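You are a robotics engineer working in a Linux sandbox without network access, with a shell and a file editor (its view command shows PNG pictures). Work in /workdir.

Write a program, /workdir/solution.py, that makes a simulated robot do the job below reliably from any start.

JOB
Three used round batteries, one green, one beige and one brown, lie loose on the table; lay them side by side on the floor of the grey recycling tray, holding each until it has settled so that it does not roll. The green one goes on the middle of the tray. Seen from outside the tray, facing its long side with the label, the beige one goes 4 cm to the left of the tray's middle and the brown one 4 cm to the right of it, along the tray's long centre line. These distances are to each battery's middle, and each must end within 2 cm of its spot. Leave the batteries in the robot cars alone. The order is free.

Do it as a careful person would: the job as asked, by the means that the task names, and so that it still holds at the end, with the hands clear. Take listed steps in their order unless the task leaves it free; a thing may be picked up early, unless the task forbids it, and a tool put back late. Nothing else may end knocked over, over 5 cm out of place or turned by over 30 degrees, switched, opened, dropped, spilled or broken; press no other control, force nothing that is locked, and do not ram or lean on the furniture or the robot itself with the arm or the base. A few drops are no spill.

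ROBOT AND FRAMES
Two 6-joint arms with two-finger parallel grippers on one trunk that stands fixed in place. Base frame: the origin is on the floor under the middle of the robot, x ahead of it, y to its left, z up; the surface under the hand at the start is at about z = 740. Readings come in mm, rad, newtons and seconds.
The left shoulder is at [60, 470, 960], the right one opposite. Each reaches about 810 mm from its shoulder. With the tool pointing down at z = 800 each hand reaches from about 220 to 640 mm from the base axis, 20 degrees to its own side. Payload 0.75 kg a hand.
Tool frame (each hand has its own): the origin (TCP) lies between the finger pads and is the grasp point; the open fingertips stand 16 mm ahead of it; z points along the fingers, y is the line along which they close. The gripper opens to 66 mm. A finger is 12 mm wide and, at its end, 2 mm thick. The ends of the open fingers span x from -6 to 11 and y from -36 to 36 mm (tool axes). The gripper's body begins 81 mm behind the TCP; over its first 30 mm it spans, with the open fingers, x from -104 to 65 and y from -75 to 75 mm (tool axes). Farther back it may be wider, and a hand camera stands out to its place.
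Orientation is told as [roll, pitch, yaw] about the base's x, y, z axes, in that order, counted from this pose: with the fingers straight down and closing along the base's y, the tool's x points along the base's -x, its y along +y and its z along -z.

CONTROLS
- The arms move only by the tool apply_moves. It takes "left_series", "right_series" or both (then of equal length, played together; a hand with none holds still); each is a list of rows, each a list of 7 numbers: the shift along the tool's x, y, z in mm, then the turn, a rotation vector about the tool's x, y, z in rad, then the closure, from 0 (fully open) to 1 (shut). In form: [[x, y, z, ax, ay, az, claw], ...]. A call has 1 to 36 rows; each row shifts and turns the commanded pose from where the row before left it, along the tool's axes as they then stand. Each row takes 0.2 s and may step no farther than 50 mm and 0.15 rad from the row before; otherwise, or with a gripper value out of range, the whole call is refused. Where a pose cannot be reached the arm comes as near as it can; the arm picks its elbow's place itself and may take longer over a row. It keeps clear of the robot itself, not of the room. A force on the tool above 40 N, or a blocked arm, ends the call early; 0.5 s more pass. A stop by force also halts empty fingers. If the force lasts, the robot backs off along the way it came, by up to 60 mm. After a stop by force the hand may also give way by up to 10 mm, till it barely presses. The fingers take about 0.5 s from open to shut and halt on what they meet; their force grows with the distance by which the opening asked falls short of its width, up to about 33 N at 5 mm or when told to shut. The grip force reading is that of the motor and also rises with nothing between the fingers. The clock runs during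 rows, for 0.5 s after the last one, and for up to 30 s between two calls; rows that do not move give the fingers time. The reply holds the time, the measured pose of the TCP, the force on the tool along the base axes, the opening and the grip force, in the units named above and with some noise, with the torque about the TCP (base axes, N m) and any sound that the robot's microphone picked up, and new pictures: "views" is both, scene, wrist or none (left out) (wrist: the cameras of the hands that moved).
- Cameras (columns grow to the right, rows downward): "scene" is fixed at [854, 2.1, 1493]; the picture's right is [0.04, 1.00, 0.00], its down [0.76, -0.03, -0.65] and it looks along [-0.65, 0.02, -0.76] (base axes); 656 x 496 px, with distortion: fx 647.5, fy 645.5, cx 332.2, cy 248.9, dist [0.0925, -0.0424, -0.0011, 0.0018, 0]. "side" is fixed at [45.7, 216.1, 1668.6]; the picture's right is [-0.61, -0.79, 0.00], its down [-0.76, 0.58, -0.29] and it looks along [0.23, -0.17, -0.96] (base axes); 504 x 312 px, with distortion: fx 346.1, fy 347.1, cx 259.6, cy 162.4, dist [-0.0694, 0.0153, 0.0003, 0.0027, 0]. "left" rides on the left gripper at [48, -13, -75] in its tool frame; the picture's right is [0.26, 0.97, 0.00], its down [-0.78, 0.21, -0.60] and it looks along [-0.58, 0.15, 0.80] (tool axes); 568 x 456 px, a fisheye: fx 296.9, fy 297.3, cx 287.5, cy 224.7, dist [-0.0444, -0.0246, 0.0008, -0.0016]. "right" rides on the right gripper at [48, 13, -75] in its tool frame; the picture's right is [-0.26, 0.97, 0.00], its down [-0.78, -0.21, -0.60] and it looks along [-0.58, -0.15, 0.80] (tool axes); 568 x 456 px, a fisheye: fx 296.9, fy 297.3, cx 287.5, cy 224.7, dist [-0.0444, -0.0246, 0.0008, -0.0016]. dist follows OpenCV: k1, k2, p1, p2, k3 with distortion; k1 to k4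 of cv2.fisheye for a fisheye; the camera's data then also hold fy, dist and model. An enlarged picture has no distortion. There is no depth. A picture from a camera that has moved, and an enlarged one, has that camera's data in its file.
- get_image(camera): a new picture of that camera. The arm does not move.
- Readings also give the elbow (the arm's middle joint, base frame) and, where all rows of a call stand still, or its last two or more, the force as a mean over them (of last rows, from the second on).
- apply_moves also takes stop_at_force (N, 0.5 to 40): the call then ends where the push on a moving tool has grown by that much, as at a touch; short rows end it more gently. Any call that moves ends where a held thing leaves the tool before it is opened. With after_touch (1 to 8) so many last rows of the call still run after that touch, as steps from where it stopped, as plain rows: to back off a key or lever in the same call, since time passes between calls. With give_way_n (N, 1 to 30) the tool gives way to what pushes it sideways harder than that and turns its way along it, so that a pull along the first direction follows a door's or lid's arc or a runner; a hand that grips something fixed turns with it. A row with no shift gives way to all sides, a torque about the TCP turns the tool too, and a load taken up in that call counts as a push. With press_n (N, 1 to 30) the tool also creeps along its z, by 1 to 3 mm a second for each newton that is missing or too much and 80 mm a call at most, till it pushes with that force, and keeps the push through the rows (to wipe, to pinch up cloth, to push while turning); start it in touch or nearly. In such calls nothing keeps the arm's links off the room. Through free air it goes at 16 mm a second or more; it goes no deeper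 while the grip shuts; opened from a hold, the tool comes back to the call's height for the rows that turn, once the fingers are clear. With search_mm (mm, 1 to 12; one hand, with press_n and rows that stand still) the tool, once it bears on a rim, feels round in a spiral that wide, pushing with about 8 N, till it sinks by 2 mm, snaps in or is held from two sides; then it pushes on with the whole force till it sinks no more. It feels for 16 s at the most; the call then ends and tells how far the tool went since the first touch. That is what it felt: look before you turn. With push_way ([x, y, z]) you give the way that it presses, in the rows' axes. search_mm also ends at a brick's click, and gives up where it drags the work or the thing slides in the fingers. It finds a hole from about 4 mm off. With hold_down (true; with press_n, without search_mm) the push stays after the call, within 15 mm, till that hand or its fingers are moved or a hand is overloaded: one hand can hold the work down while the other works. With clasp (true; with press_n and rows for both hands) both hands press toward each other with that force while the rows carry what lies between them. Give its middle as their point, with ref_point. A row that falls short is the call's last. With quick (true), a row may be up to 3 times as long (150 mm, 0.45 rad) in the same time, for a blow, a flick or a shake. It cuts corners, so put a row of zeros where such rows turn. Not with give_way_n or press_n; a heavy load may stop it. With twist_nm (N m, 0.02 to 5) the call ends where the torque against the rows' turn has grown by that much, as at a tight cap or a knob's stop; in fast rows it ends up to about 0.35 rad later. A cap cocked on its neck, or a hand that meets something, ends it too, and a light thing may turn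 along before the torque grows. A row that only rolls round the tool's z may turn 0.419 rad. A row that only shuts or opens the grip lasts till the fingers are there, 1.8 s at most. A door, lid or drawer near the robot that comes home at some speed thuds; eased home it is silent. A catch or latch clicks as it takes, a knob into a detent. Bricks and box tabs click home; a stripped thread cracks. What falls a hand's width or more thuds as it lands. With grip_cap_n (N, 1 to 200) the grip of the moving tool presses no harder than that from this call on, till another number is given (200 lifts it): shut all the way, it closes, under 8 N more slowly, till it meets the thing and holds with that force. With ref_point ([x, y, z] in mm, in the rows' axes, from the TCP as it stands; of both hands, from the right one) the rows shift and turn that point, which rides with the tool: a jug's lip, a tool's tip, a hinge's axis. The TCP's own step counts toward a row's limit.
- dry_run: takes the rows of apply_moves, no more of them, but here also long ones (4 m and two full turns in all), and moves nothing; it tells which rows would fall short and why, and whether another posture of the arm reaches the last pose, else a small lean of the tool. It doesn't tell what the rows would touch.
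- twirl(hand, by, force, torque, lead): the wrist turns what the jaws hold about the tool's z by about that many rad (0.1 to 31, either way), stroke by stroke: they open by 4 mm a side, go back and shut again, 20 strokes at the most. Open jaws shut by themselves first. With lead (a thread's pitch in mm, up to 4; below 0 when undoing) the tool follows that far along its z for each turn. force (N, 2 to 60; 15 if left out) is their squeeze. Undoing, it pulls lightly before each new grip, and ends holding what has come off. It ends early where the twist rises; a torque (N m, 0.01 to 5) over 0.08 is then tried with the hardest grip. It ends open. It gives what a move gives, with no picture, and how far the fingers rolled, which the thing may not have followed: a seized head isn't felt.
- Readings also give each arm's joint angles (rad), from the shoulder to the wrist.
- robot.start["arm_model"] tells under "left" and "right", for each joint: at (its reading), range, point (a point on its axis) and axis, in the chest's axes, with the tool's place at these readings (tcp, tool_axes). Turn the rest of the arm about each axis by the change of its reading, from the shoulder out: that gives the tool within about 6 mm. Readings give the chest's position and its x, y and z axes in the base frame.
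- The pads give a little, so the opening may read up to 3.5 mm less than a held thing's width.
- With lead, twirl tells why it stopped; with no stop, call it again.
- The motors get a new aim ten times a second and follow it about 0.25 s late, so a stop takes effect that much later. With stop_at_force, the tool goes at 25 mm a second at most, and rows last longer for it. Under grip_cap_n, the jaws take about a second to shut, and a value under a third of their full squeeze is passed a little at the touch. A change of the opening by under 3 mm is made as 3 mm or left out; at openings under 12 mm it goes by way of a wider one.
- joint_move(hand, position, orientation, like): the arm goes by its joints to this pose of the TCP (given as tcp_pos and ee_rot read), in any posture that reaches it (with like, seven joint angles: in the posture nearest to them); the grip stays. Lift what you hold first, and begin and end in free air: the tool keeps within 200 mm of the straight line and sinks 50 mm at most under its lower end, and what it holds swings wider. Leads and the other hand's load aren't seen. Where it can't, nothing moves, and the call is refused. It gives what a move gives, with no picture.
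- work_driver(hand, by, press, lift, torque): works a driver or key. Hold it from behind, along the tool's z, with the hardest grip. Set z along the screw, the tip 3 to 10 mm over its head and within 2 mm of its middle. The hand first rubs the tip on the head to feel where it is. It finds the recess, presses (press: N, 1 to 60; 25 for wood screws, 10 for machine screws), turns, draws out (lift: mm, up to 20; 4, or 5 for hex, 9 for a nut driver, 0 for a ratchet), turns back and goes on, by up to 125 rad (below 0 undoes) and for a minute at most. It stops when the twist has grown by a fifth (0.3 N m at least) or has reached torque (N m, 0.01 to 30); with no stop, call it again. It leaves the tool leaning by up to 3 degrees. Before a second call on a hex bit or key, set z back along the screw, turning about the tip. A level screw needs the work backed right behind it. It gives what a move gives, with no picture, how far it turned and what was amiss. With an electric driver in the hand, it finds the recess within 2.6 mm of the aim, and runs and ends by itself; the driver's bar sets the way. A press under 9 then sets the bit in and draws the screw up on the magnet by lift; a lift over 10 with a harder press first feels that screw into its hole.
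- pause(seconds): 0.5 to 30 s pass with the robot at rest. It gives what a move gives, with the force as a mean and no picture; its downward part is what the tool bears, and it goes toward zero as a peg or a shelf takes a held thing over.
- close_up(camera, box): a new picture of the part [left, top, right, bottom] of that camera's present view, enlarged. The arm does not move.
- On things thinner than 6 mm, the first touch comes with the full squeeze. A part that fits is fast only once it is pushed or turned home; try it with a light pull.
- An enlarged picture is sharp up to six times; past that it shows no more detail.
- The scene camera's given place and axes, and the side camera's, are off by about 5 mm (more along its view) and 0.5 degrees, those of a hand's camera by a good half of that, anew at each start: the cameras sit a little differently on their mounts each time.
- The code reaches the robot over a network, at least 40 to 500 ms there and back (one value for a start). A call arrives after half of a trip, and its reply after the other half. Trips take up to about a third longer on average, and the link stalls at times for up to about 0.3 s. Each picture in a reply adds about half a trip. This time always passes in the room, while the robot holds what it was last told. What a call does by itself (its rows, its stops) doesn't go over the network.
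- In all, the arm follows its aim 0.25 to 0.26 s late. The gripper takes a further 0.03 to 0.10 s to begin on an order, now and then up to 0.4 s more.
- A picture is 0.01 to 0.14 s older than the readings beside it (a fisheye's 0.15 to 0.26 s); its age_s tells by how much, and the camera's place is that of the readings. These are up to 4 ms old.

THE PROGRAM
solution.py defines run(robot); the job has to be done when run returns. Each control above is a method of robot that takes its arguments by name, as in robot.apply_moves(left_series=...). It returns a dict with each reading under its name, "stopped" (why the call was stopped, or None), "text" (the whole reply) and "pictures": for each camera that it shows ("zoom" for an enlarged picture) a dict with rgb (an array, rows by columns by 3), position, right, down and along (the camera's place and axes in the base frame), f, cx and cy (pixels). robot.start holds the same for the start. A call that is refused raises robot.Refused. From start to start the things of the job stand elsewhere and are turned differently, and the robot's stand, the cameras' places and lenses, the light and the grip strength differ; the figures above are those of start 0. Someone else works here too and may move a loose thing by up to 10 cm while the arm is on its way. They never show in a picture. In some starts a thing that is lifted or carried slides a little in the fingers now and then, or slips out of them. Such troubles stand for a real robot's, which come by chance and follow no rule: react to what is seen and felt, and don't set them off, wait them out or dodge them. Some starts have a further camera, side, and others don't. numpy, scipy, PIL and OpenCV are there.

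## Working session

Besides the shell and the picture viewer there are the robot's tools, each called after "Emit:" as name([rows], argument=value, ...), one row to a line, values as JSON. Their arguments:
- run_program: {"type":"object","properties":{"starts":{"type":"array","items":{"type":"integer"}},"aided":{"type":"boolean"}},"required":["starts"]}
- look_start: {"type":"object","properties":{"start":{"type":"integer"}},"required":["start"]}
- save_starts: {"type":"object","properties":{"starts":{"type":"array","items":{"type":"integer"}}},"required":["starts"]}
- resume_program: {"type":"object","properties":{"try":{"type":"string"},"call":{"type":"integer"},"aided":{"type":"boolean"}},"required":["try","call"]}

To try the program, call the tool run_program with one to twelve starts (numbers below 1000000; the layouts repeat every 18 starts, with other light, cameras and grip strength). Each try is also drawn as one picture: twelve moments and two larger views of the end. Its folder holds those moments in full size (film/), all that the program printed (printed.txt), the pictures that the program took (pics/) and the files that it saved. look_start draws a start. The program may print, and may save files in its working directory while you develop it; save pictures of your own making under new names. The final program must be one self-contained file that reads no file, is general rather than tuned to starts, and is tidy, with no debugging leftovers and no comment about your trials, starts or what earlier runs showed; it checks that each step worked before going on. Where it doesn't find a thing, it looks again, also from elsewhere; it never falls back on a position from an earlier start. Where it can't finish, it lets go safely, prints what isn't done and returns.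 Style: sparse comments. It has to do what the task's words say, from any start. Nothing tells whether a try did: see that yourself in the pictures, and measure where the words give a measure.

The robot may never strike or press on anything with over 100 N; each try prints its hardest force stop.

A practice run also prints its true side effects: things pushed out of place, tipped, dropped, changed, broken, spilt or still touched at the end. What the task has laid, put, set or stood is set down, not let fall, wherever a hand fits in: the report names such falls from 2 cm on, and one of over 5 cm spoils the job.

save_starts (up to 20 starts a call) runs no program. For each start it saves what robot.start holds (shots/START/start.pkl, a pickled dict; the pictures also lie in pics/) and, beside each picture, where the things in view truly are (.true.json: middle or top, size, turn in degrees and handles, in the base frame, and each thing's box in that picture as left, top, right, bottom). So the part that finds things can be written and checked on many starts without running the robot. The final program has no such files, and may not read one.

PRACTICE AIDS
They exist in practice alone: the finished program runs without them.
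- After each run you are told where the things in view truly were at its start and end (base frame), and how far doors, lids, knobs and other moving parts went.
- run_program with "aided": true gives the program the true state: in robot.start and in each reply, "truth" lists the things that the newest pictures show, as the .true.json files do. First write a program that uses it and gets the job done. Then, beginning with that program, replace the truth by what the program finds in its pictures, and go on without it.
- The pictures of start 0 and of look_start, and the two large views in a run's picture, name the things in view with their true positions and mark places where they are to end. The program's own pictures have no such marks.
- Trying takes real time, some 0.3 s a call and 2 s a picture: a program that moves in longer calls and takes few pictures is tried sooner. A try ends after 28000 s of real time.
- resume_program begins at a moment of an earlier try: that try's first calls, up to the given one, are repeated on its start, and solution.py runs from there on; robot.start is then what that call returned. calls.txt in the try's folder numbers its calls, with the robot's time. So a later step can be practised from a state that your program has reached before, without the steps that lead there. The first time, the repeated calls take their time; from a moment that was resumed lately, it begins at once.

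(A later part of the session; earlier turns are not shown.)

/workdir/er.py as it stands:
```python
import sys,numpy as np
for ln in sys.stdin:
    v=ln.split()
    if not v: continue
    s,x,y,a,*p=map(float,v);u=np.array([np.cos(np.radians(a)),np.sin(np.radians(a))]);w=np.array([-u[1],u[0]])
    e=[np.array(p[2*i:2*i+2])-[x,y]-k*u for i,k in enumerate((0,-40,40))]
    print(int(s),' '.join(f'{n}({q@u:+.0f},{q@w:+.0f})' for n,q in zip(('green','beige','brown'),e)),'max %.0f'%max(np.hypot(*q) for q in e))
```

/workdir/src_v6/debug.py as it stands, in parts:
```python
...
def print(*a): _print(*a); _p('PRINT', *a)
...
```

View /tmp/m312.png

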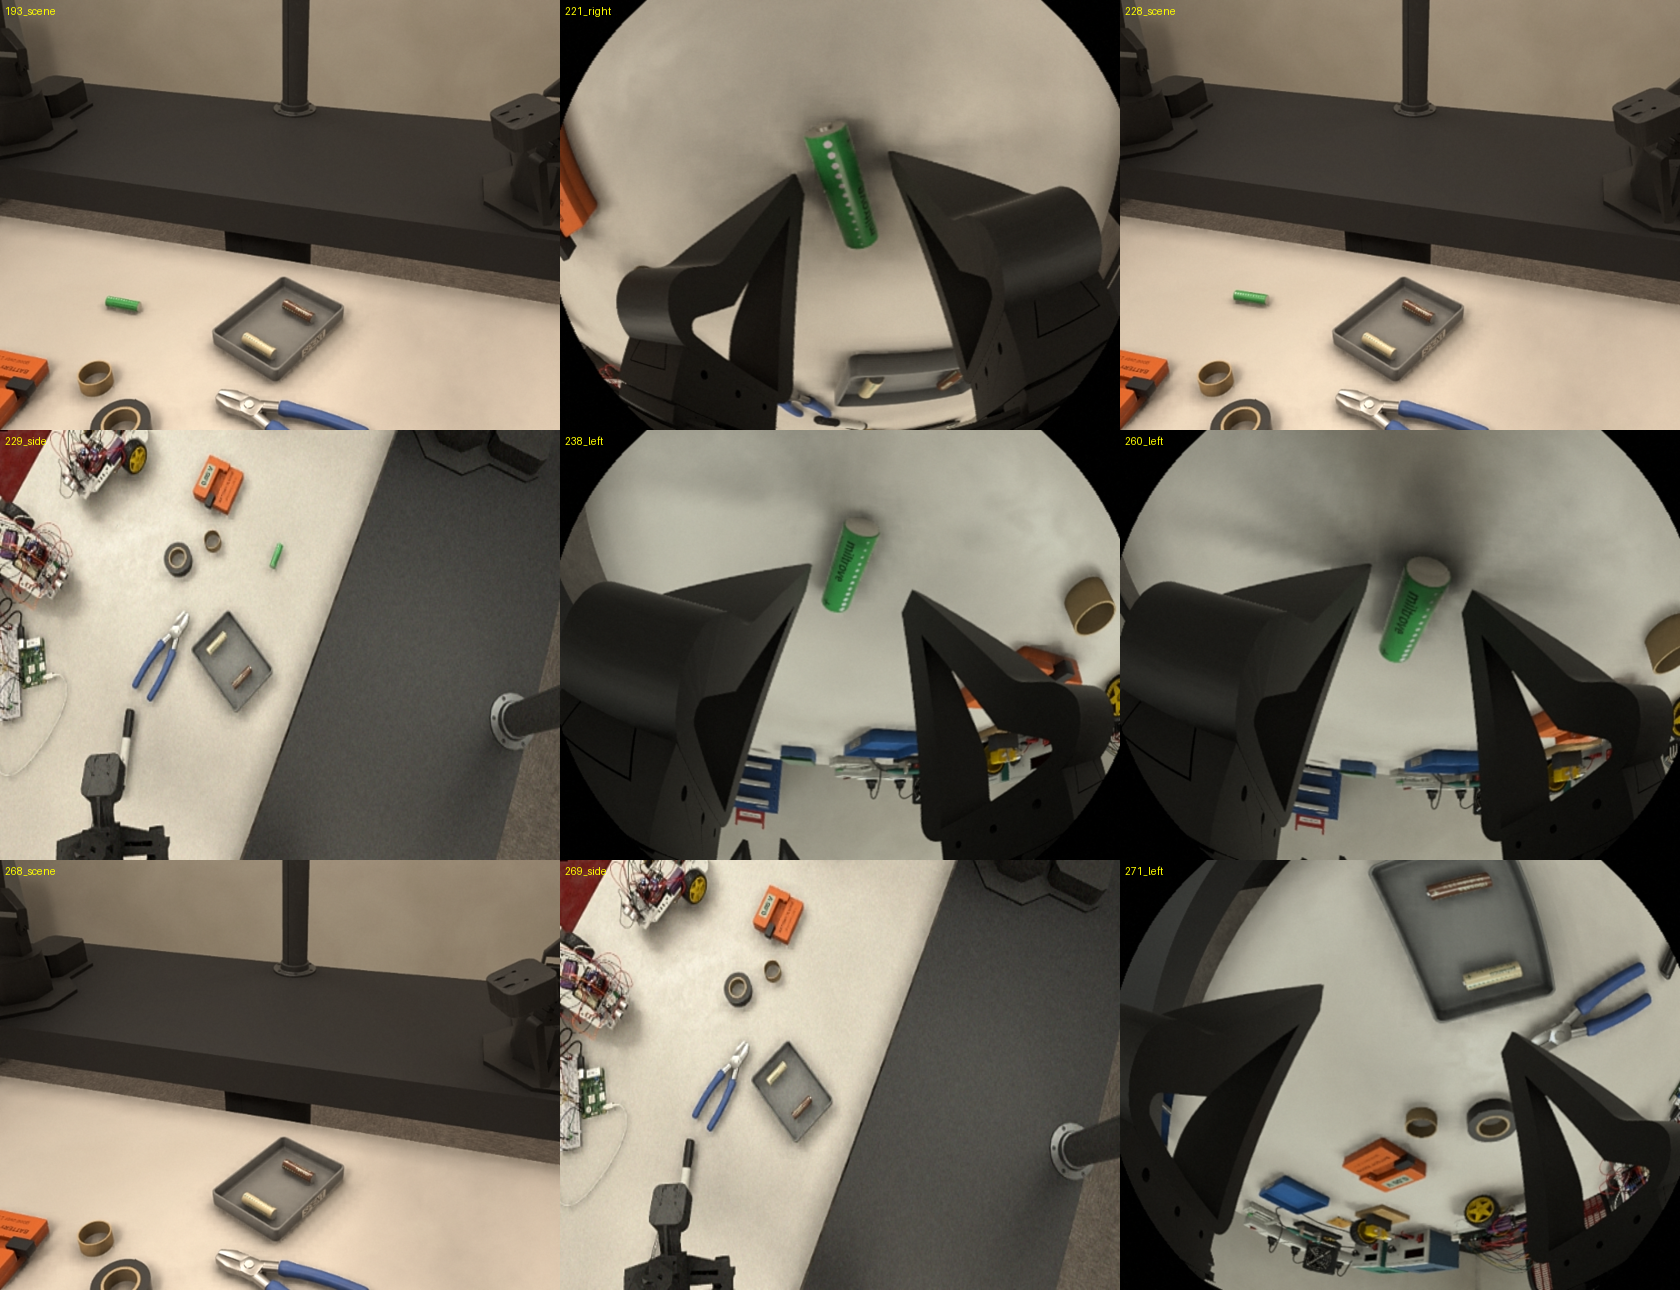

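```bash
cd /workdir && cp solution.py final_v7.py && cp -r src src_v7 && grep -c "left the tool" runs/*/printed.txt | grep -v ":0" | tr '\n' ' '; echo; ls runs | wc -l
cat > solution.py <<'E'
import numpy as np
def run(robot):
    s = robot.start
    print(s['text'][:1500])
    for i in range(16):
        r = robot.get_image(camera='scene' if i % 2 == 0 else 'side')
        print(r.get('t'), [t for t in r.get('truth', []) if 'recharge' in str(t)][:1])
E
```

```text
runs/019_start1/printed.txt:2 runs/019_start15/printed.txt:2 runs/019_start3/printed.txt:1 runs/020_start19/printed.txt:1 runs/020_start23/printed.txt:1 runs/024_start133/printed.txt:2 runs/024_start135/printed.txt:1 runs/024_start138/printed.txt:1 runs/025_start133/printed.txt:1 runs/025_start135/printed.txt:2 runs/026_start201/printed.txt:1 runs/026_start209/printed.txt:1 runs/027_start212/printed.txt:1 runs/027_start214/printed.txt:2 runs/027_start219/printed.txt:1 runs/027_start222/printed.txt:2 runs/028_start222/printed.txt:2 runs/028_start227/printed.txt:1 runs/029_start239/printed.txt:2 runs/029_start240/printed.txt:1 runs/032_start312/printed.txt:3 runs/032_start317/printed.txt:3 
153
```

Emit:
resume_program(try="032_start312", call=229, aided=true)

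```text
start 312: the program ran to its end; ended at 327 s after 16 calls; force stops 0; side effects: nimh on the floor; picture: runs/033_start312/film.png
truly, at the start (base frame, mm): rechargeable battery middle [354.0, -103.0, 747.0], turned -90.0 degrees; grey recycling tray floor top [342.0, 121.0, 742.0], turned 157.0 degrees; alkaline battery middle [301.0, 325.0, 747.0], turned -90.0 degrees; alkaline battery middle [447.0, 0.0, 747.0], turned -90.0 degrees; marker pen middle [480.0, 350.0, 749.0], turned -70.0 degrees; pliers middle [477.0, 170.0, 748.0], turned -98.0 degrees; empty tape core middle [485.0, -65.0, 749.0], turned -90.0 degrees; grey recycling tray middle [342.0, 121.0, 751.0], turned 157.0 degrees; tester plunger middle [525.0, -133.0, 759.0], slid to -0.0 (shut 0.0, open 8.0); insulating tape middle [540.0, 0.0, 749.0], turned -90.0 degrees; battery tester middle [525.0, -175.0, 753.0], turned -90.0 degrees; cross screwdriver middle [475.0, 520.0, 755.0], turned -78.0 degrees; computer power plug middle [701.0, 312.0, 744.0], turned -54.0 degrees; jumper wire middle [771.0, 327.0, 810.0]; distance sensor middle [743.0, 151.0, 792.0], turned -92.0 degrees; jumper wire middle [752.0, 373.0, 781.0]
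truly, at the end (base frame, mm): rechargeable battery middle [246.0, -241.0, 7.0], turned 123.0 degrees; grey recycling tray floor top [342.0, 121.0, 742.0], turned 157.0 degrees; alkaline battery middle [387.0, 106.0, 751.0], turned -113.0 degrees; alkaline battery middle [310.0, 138.0, 751.0], turned -113.0 degrees; grey recycling tray middle [342.0, 121.0, 751.0], turned 157.0 degrees; pliers middle [477.0, 170.0, 748.0], turned -98.0 degrees; empty tape core middle [485.0, -65.0, 749.0], turned -90.0 degrees; insulating tape middle [540.0, 0.0, 749.0], turned -90.0 degrees; blue battery tray middle [505.0, -450.0, 751.0], turned -90.0 degrees; tester plunger middle [525.0, -133.0, 759.0], slid to -0.0 (shut 0.0, open 8.0); sponge middle [385.0, -640.0, 756.0]; battery tester middle [525.0, -175.0, 753.0], turned -90.0 degrees; marker pen middle [480.0, 350.0, 749.0], turned -70.0 degrees; sprung charger contact middle [499.0, -687.0, 760.0], slid to -0.0 (shut 0.0, open 3.0); test wheel middle [655.0, -376.0, 790.0], turned to -0.0 degrees (shut 0.0, open 360.0); charger lid middle [524.0, -705.0, 772.0], turned to -0.0 degrees (shut 0.0, open 105.0)
truly, parts that move: tester plunger slides from 0 (shut) to 8 (open) mm: -0 at the start, -0 to -0 on the way, -0 at the end; test wheel turns from 0 (shut) to 360 (open) degrees: -0 at the start, -0 to -0 on the way, -0 at the end; drive wheel turns from 0 (shut) to 360 (open) degrees: -0 at the start, -0 to -0 on the way, -0 at the end; sprung charger contact slides from 0 (shut) to 3 (open) mm: -0 at the start, -0 to -0 on the way, -0 at the end; charger lid turns from 0 (shut) to 105 (open) degrees: -0 at the start, -0 to -0 on the way, -0 at the end
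d one
None [{'name': 'rechargeable battery', 'centre': [227.0, -32.0, 747.0], 'size': [50.0, 14.0, 14.0], 'yaw': -51.0, 'tilt': 138, 'foot_top_z': [737.0, 757.0]}]
None [{'name': 'rechargeable battery', 'centre': [215.0, -41.0, 747.0], 'size': [50.0, 14.0, 14.0], 'yaw': -51.0, 'tilt': 102, 'foot_top_z': [739.0, 756.0]}]
None [{'name': 'rechargeable battery', 'centre': [205.0, -50.0, 747.0], 'size': [50.0, 14.0, 14.0], 'yaw': -51.0, 'tilt': 2, 'foot_top_z': [740.0, 755.0]}]
None [{'name': 'rechargeable battery', 'centre': [196.0, -57.0, 747.0], 'size': [50.0, 14.0, 14.0], 'yaw': -51.0, 'tilt': 89, 'foot_top_z': [740.0, 754.0]}]
None [{'name': 'rechargeable battery', 'centre': [189.0, -62.0, 747.0], 'size': [50.0, 14.0, 14.0], 'yaw': -51.0, 'tilt': 161, 'foot_top_z': [738.0, 756.0]}]
None [{'name': 'rechargeable battery', 'centre': [184.0, -66.0, 747.0], 'size': [50.0, 14.0, 14.0], 'yaw': -51.0, 'tilt': 143, 'foot_top_z': [734.0, 759.0]}]
None [{'name': 'rechargeable battery', 'centre': [165.0, -65.0, 667.0], 'size': [50.0, 14.0, 14.0], 'yaw': -141.0, 'tilt': 62, 'foot_top_z': [641.0, 693.0]}]
None [{'name': 'rechargeable battery', 'centre': [141.0, -63.0, 286.0], 'size': [50.0, 14.0, 14.0], 'yaw': 140.0, 'tilt': 158, 'foot_top_z': [270.0, 302.0]}]
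None [{'name': 'rechargeable battery', 'centre': [204.0, -164.0, 55.0], 'size': [50.0, 14.0, 14.0], 'yaw': 135.0, 'tilt': 117, 'foot_top_z': [29.0, 81.0]}]
None [{'name': 'rechargeable battery', 'centre': [247.0, -237.0, 7.0], 'size': [50.0, 14.0, 14.0], 'yaw': 123.0, 'tilt': 91, 'foot_top_z': [0.0, 14.0]}]
None [{'name': 'rechargeable battery', 'centre': [246.0, -241.0, 7.0], 'size': [50.0, 14.0, 14.0], 'yaw': 123.0, 'tilt': 70, 'foot_top_z': [-2.0, 16.0]}]
None [{'name': 'rechargeable battery', 'centre': [246.0, -241.0, 7.0], 'size': [50.0, 14.0, 14.0], 'yaw': 123.0, 'tilt': 70, 'foot_top_z': [-2.0, 16.0]}]
None [{'name': 'rechargeable battery', 'centre': [246.0, -241.0, 7.0], 'size': [50.0, 14.0, 14.0], 'yaw': 123.0, 'tilt': 70, 'foot_top_z': [-2.0, 16.0]}]
None [{'name': 'rechargeable battery', 'centre': [246.0, -241.0, 7.0], 'size': [50.0, 14.0, 14.0], 'yaw': 123.0, 'tilt': 70, 'foot_top_z': [-2.0, 16.0]}]
None [{'name': 'rechargeable battery', 'centre': [246.0, -241.0, 7.0], 'size': [50.0, 14.0, 14.0], 'yaw': 123.0, 'tilt': 70, 'foot_top_z': [-2.0, 16.0]}]
None [{'name': 'rechargeable battery', 'centre': [246.0, -241.0, 7.0], 'size': [50.0, 14.0, 14.0], 'yaw': 123.0, 'tilt': 70, 'foot_top_z': [-2.0, 16.0]}]
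```

```bash
cd /workdir && cp final_v7.py solution.py && md5sum solution.py runs/032_start323/solution.py runs/031_start300/solution.py && python -m pyflakes solution.py; grep -nE "open\(|pickle|truth|debug" solution.py; python er.py <<'E'
313 363 60 173 359 63 408 56 319 65
314 342 168 5 349 165 309 163 389 164
315 350 134 104 350 131 359 97 339 174
316 273 65 -177 272 67 316 78 238 61
317 420 98 133 421 99 449 73 400 127
318 326 72 -6 317 76 290 76 361 75
319 386 73 129 391 74 409 40 362 102
320 318 -58 128 318 -61 339 -91 289 -33
321 308 139 -163 308 142 345 152 267 134
322 388 106 -166 387 99 424 117 347 96
323 333 -3 40 333 0 310 -26 356 27
E
```

```text
8b8541b97897ec84164f6aec41ad32c6  solution.py
8b8541b97897ec84164f6aec41ad32c6  runs/032_start323/solution.py
8b8541b97897ec84164f6aec41ad32c6  runs/031_start300/solution.py
313 green(+4,-2) beige(-5,-2) brown(+4,+0) max 5
314 green(+7,-4) beige(+7,-2) brown(+6,-8) max 10
315 green(-3,+1) beige(+2,+0) brown(+1,+1) max 3
316 green(+1,-2) beige(-4,-11) brown(-5,+2) max 11
317 green(+0,-1) beige(+2,-4) brown(-5,-5) max 7
318 green(-9,+3) beige(+4,+0) brown(-6,+7) max 10
319 green(-2,-5) beige(-0,+3) brown(-2,+0) max 5
320 green(-2,+2) beige(+1,+4) brown(-2,+7) max 8
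321 green(-1,-3) beige(+1,-2) brown(+1,-7) max 7
322 green(+3,+7) beige(+2,-2) brown(+2,-0) max 7
323 green(+2,+2) beige(+8,-3) brown(-3,+8) max 9
python3.13: No module named pyflakes
```

View /workdir/runs/032_start317/film.png

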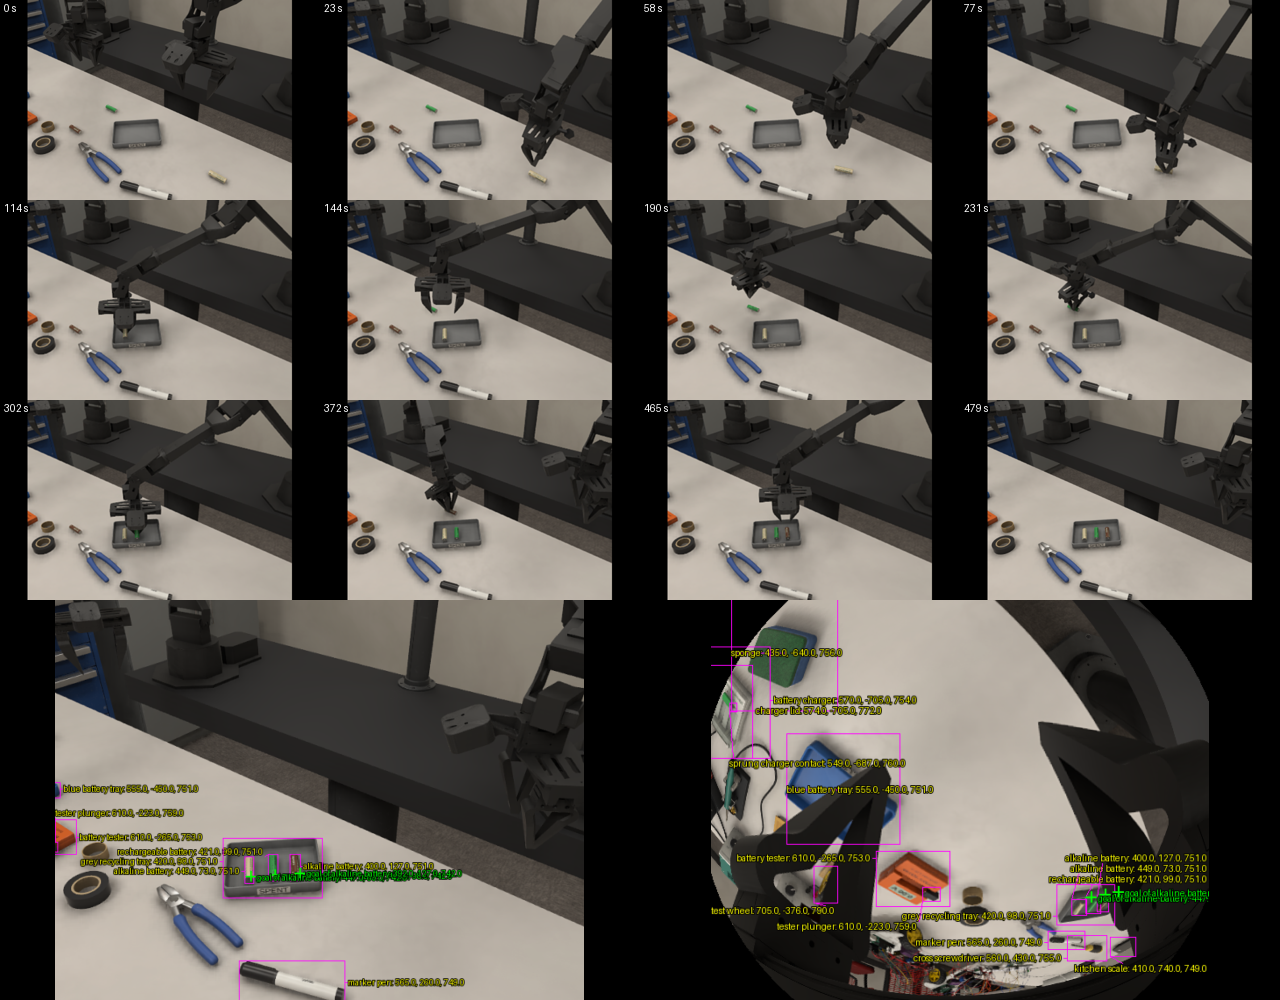

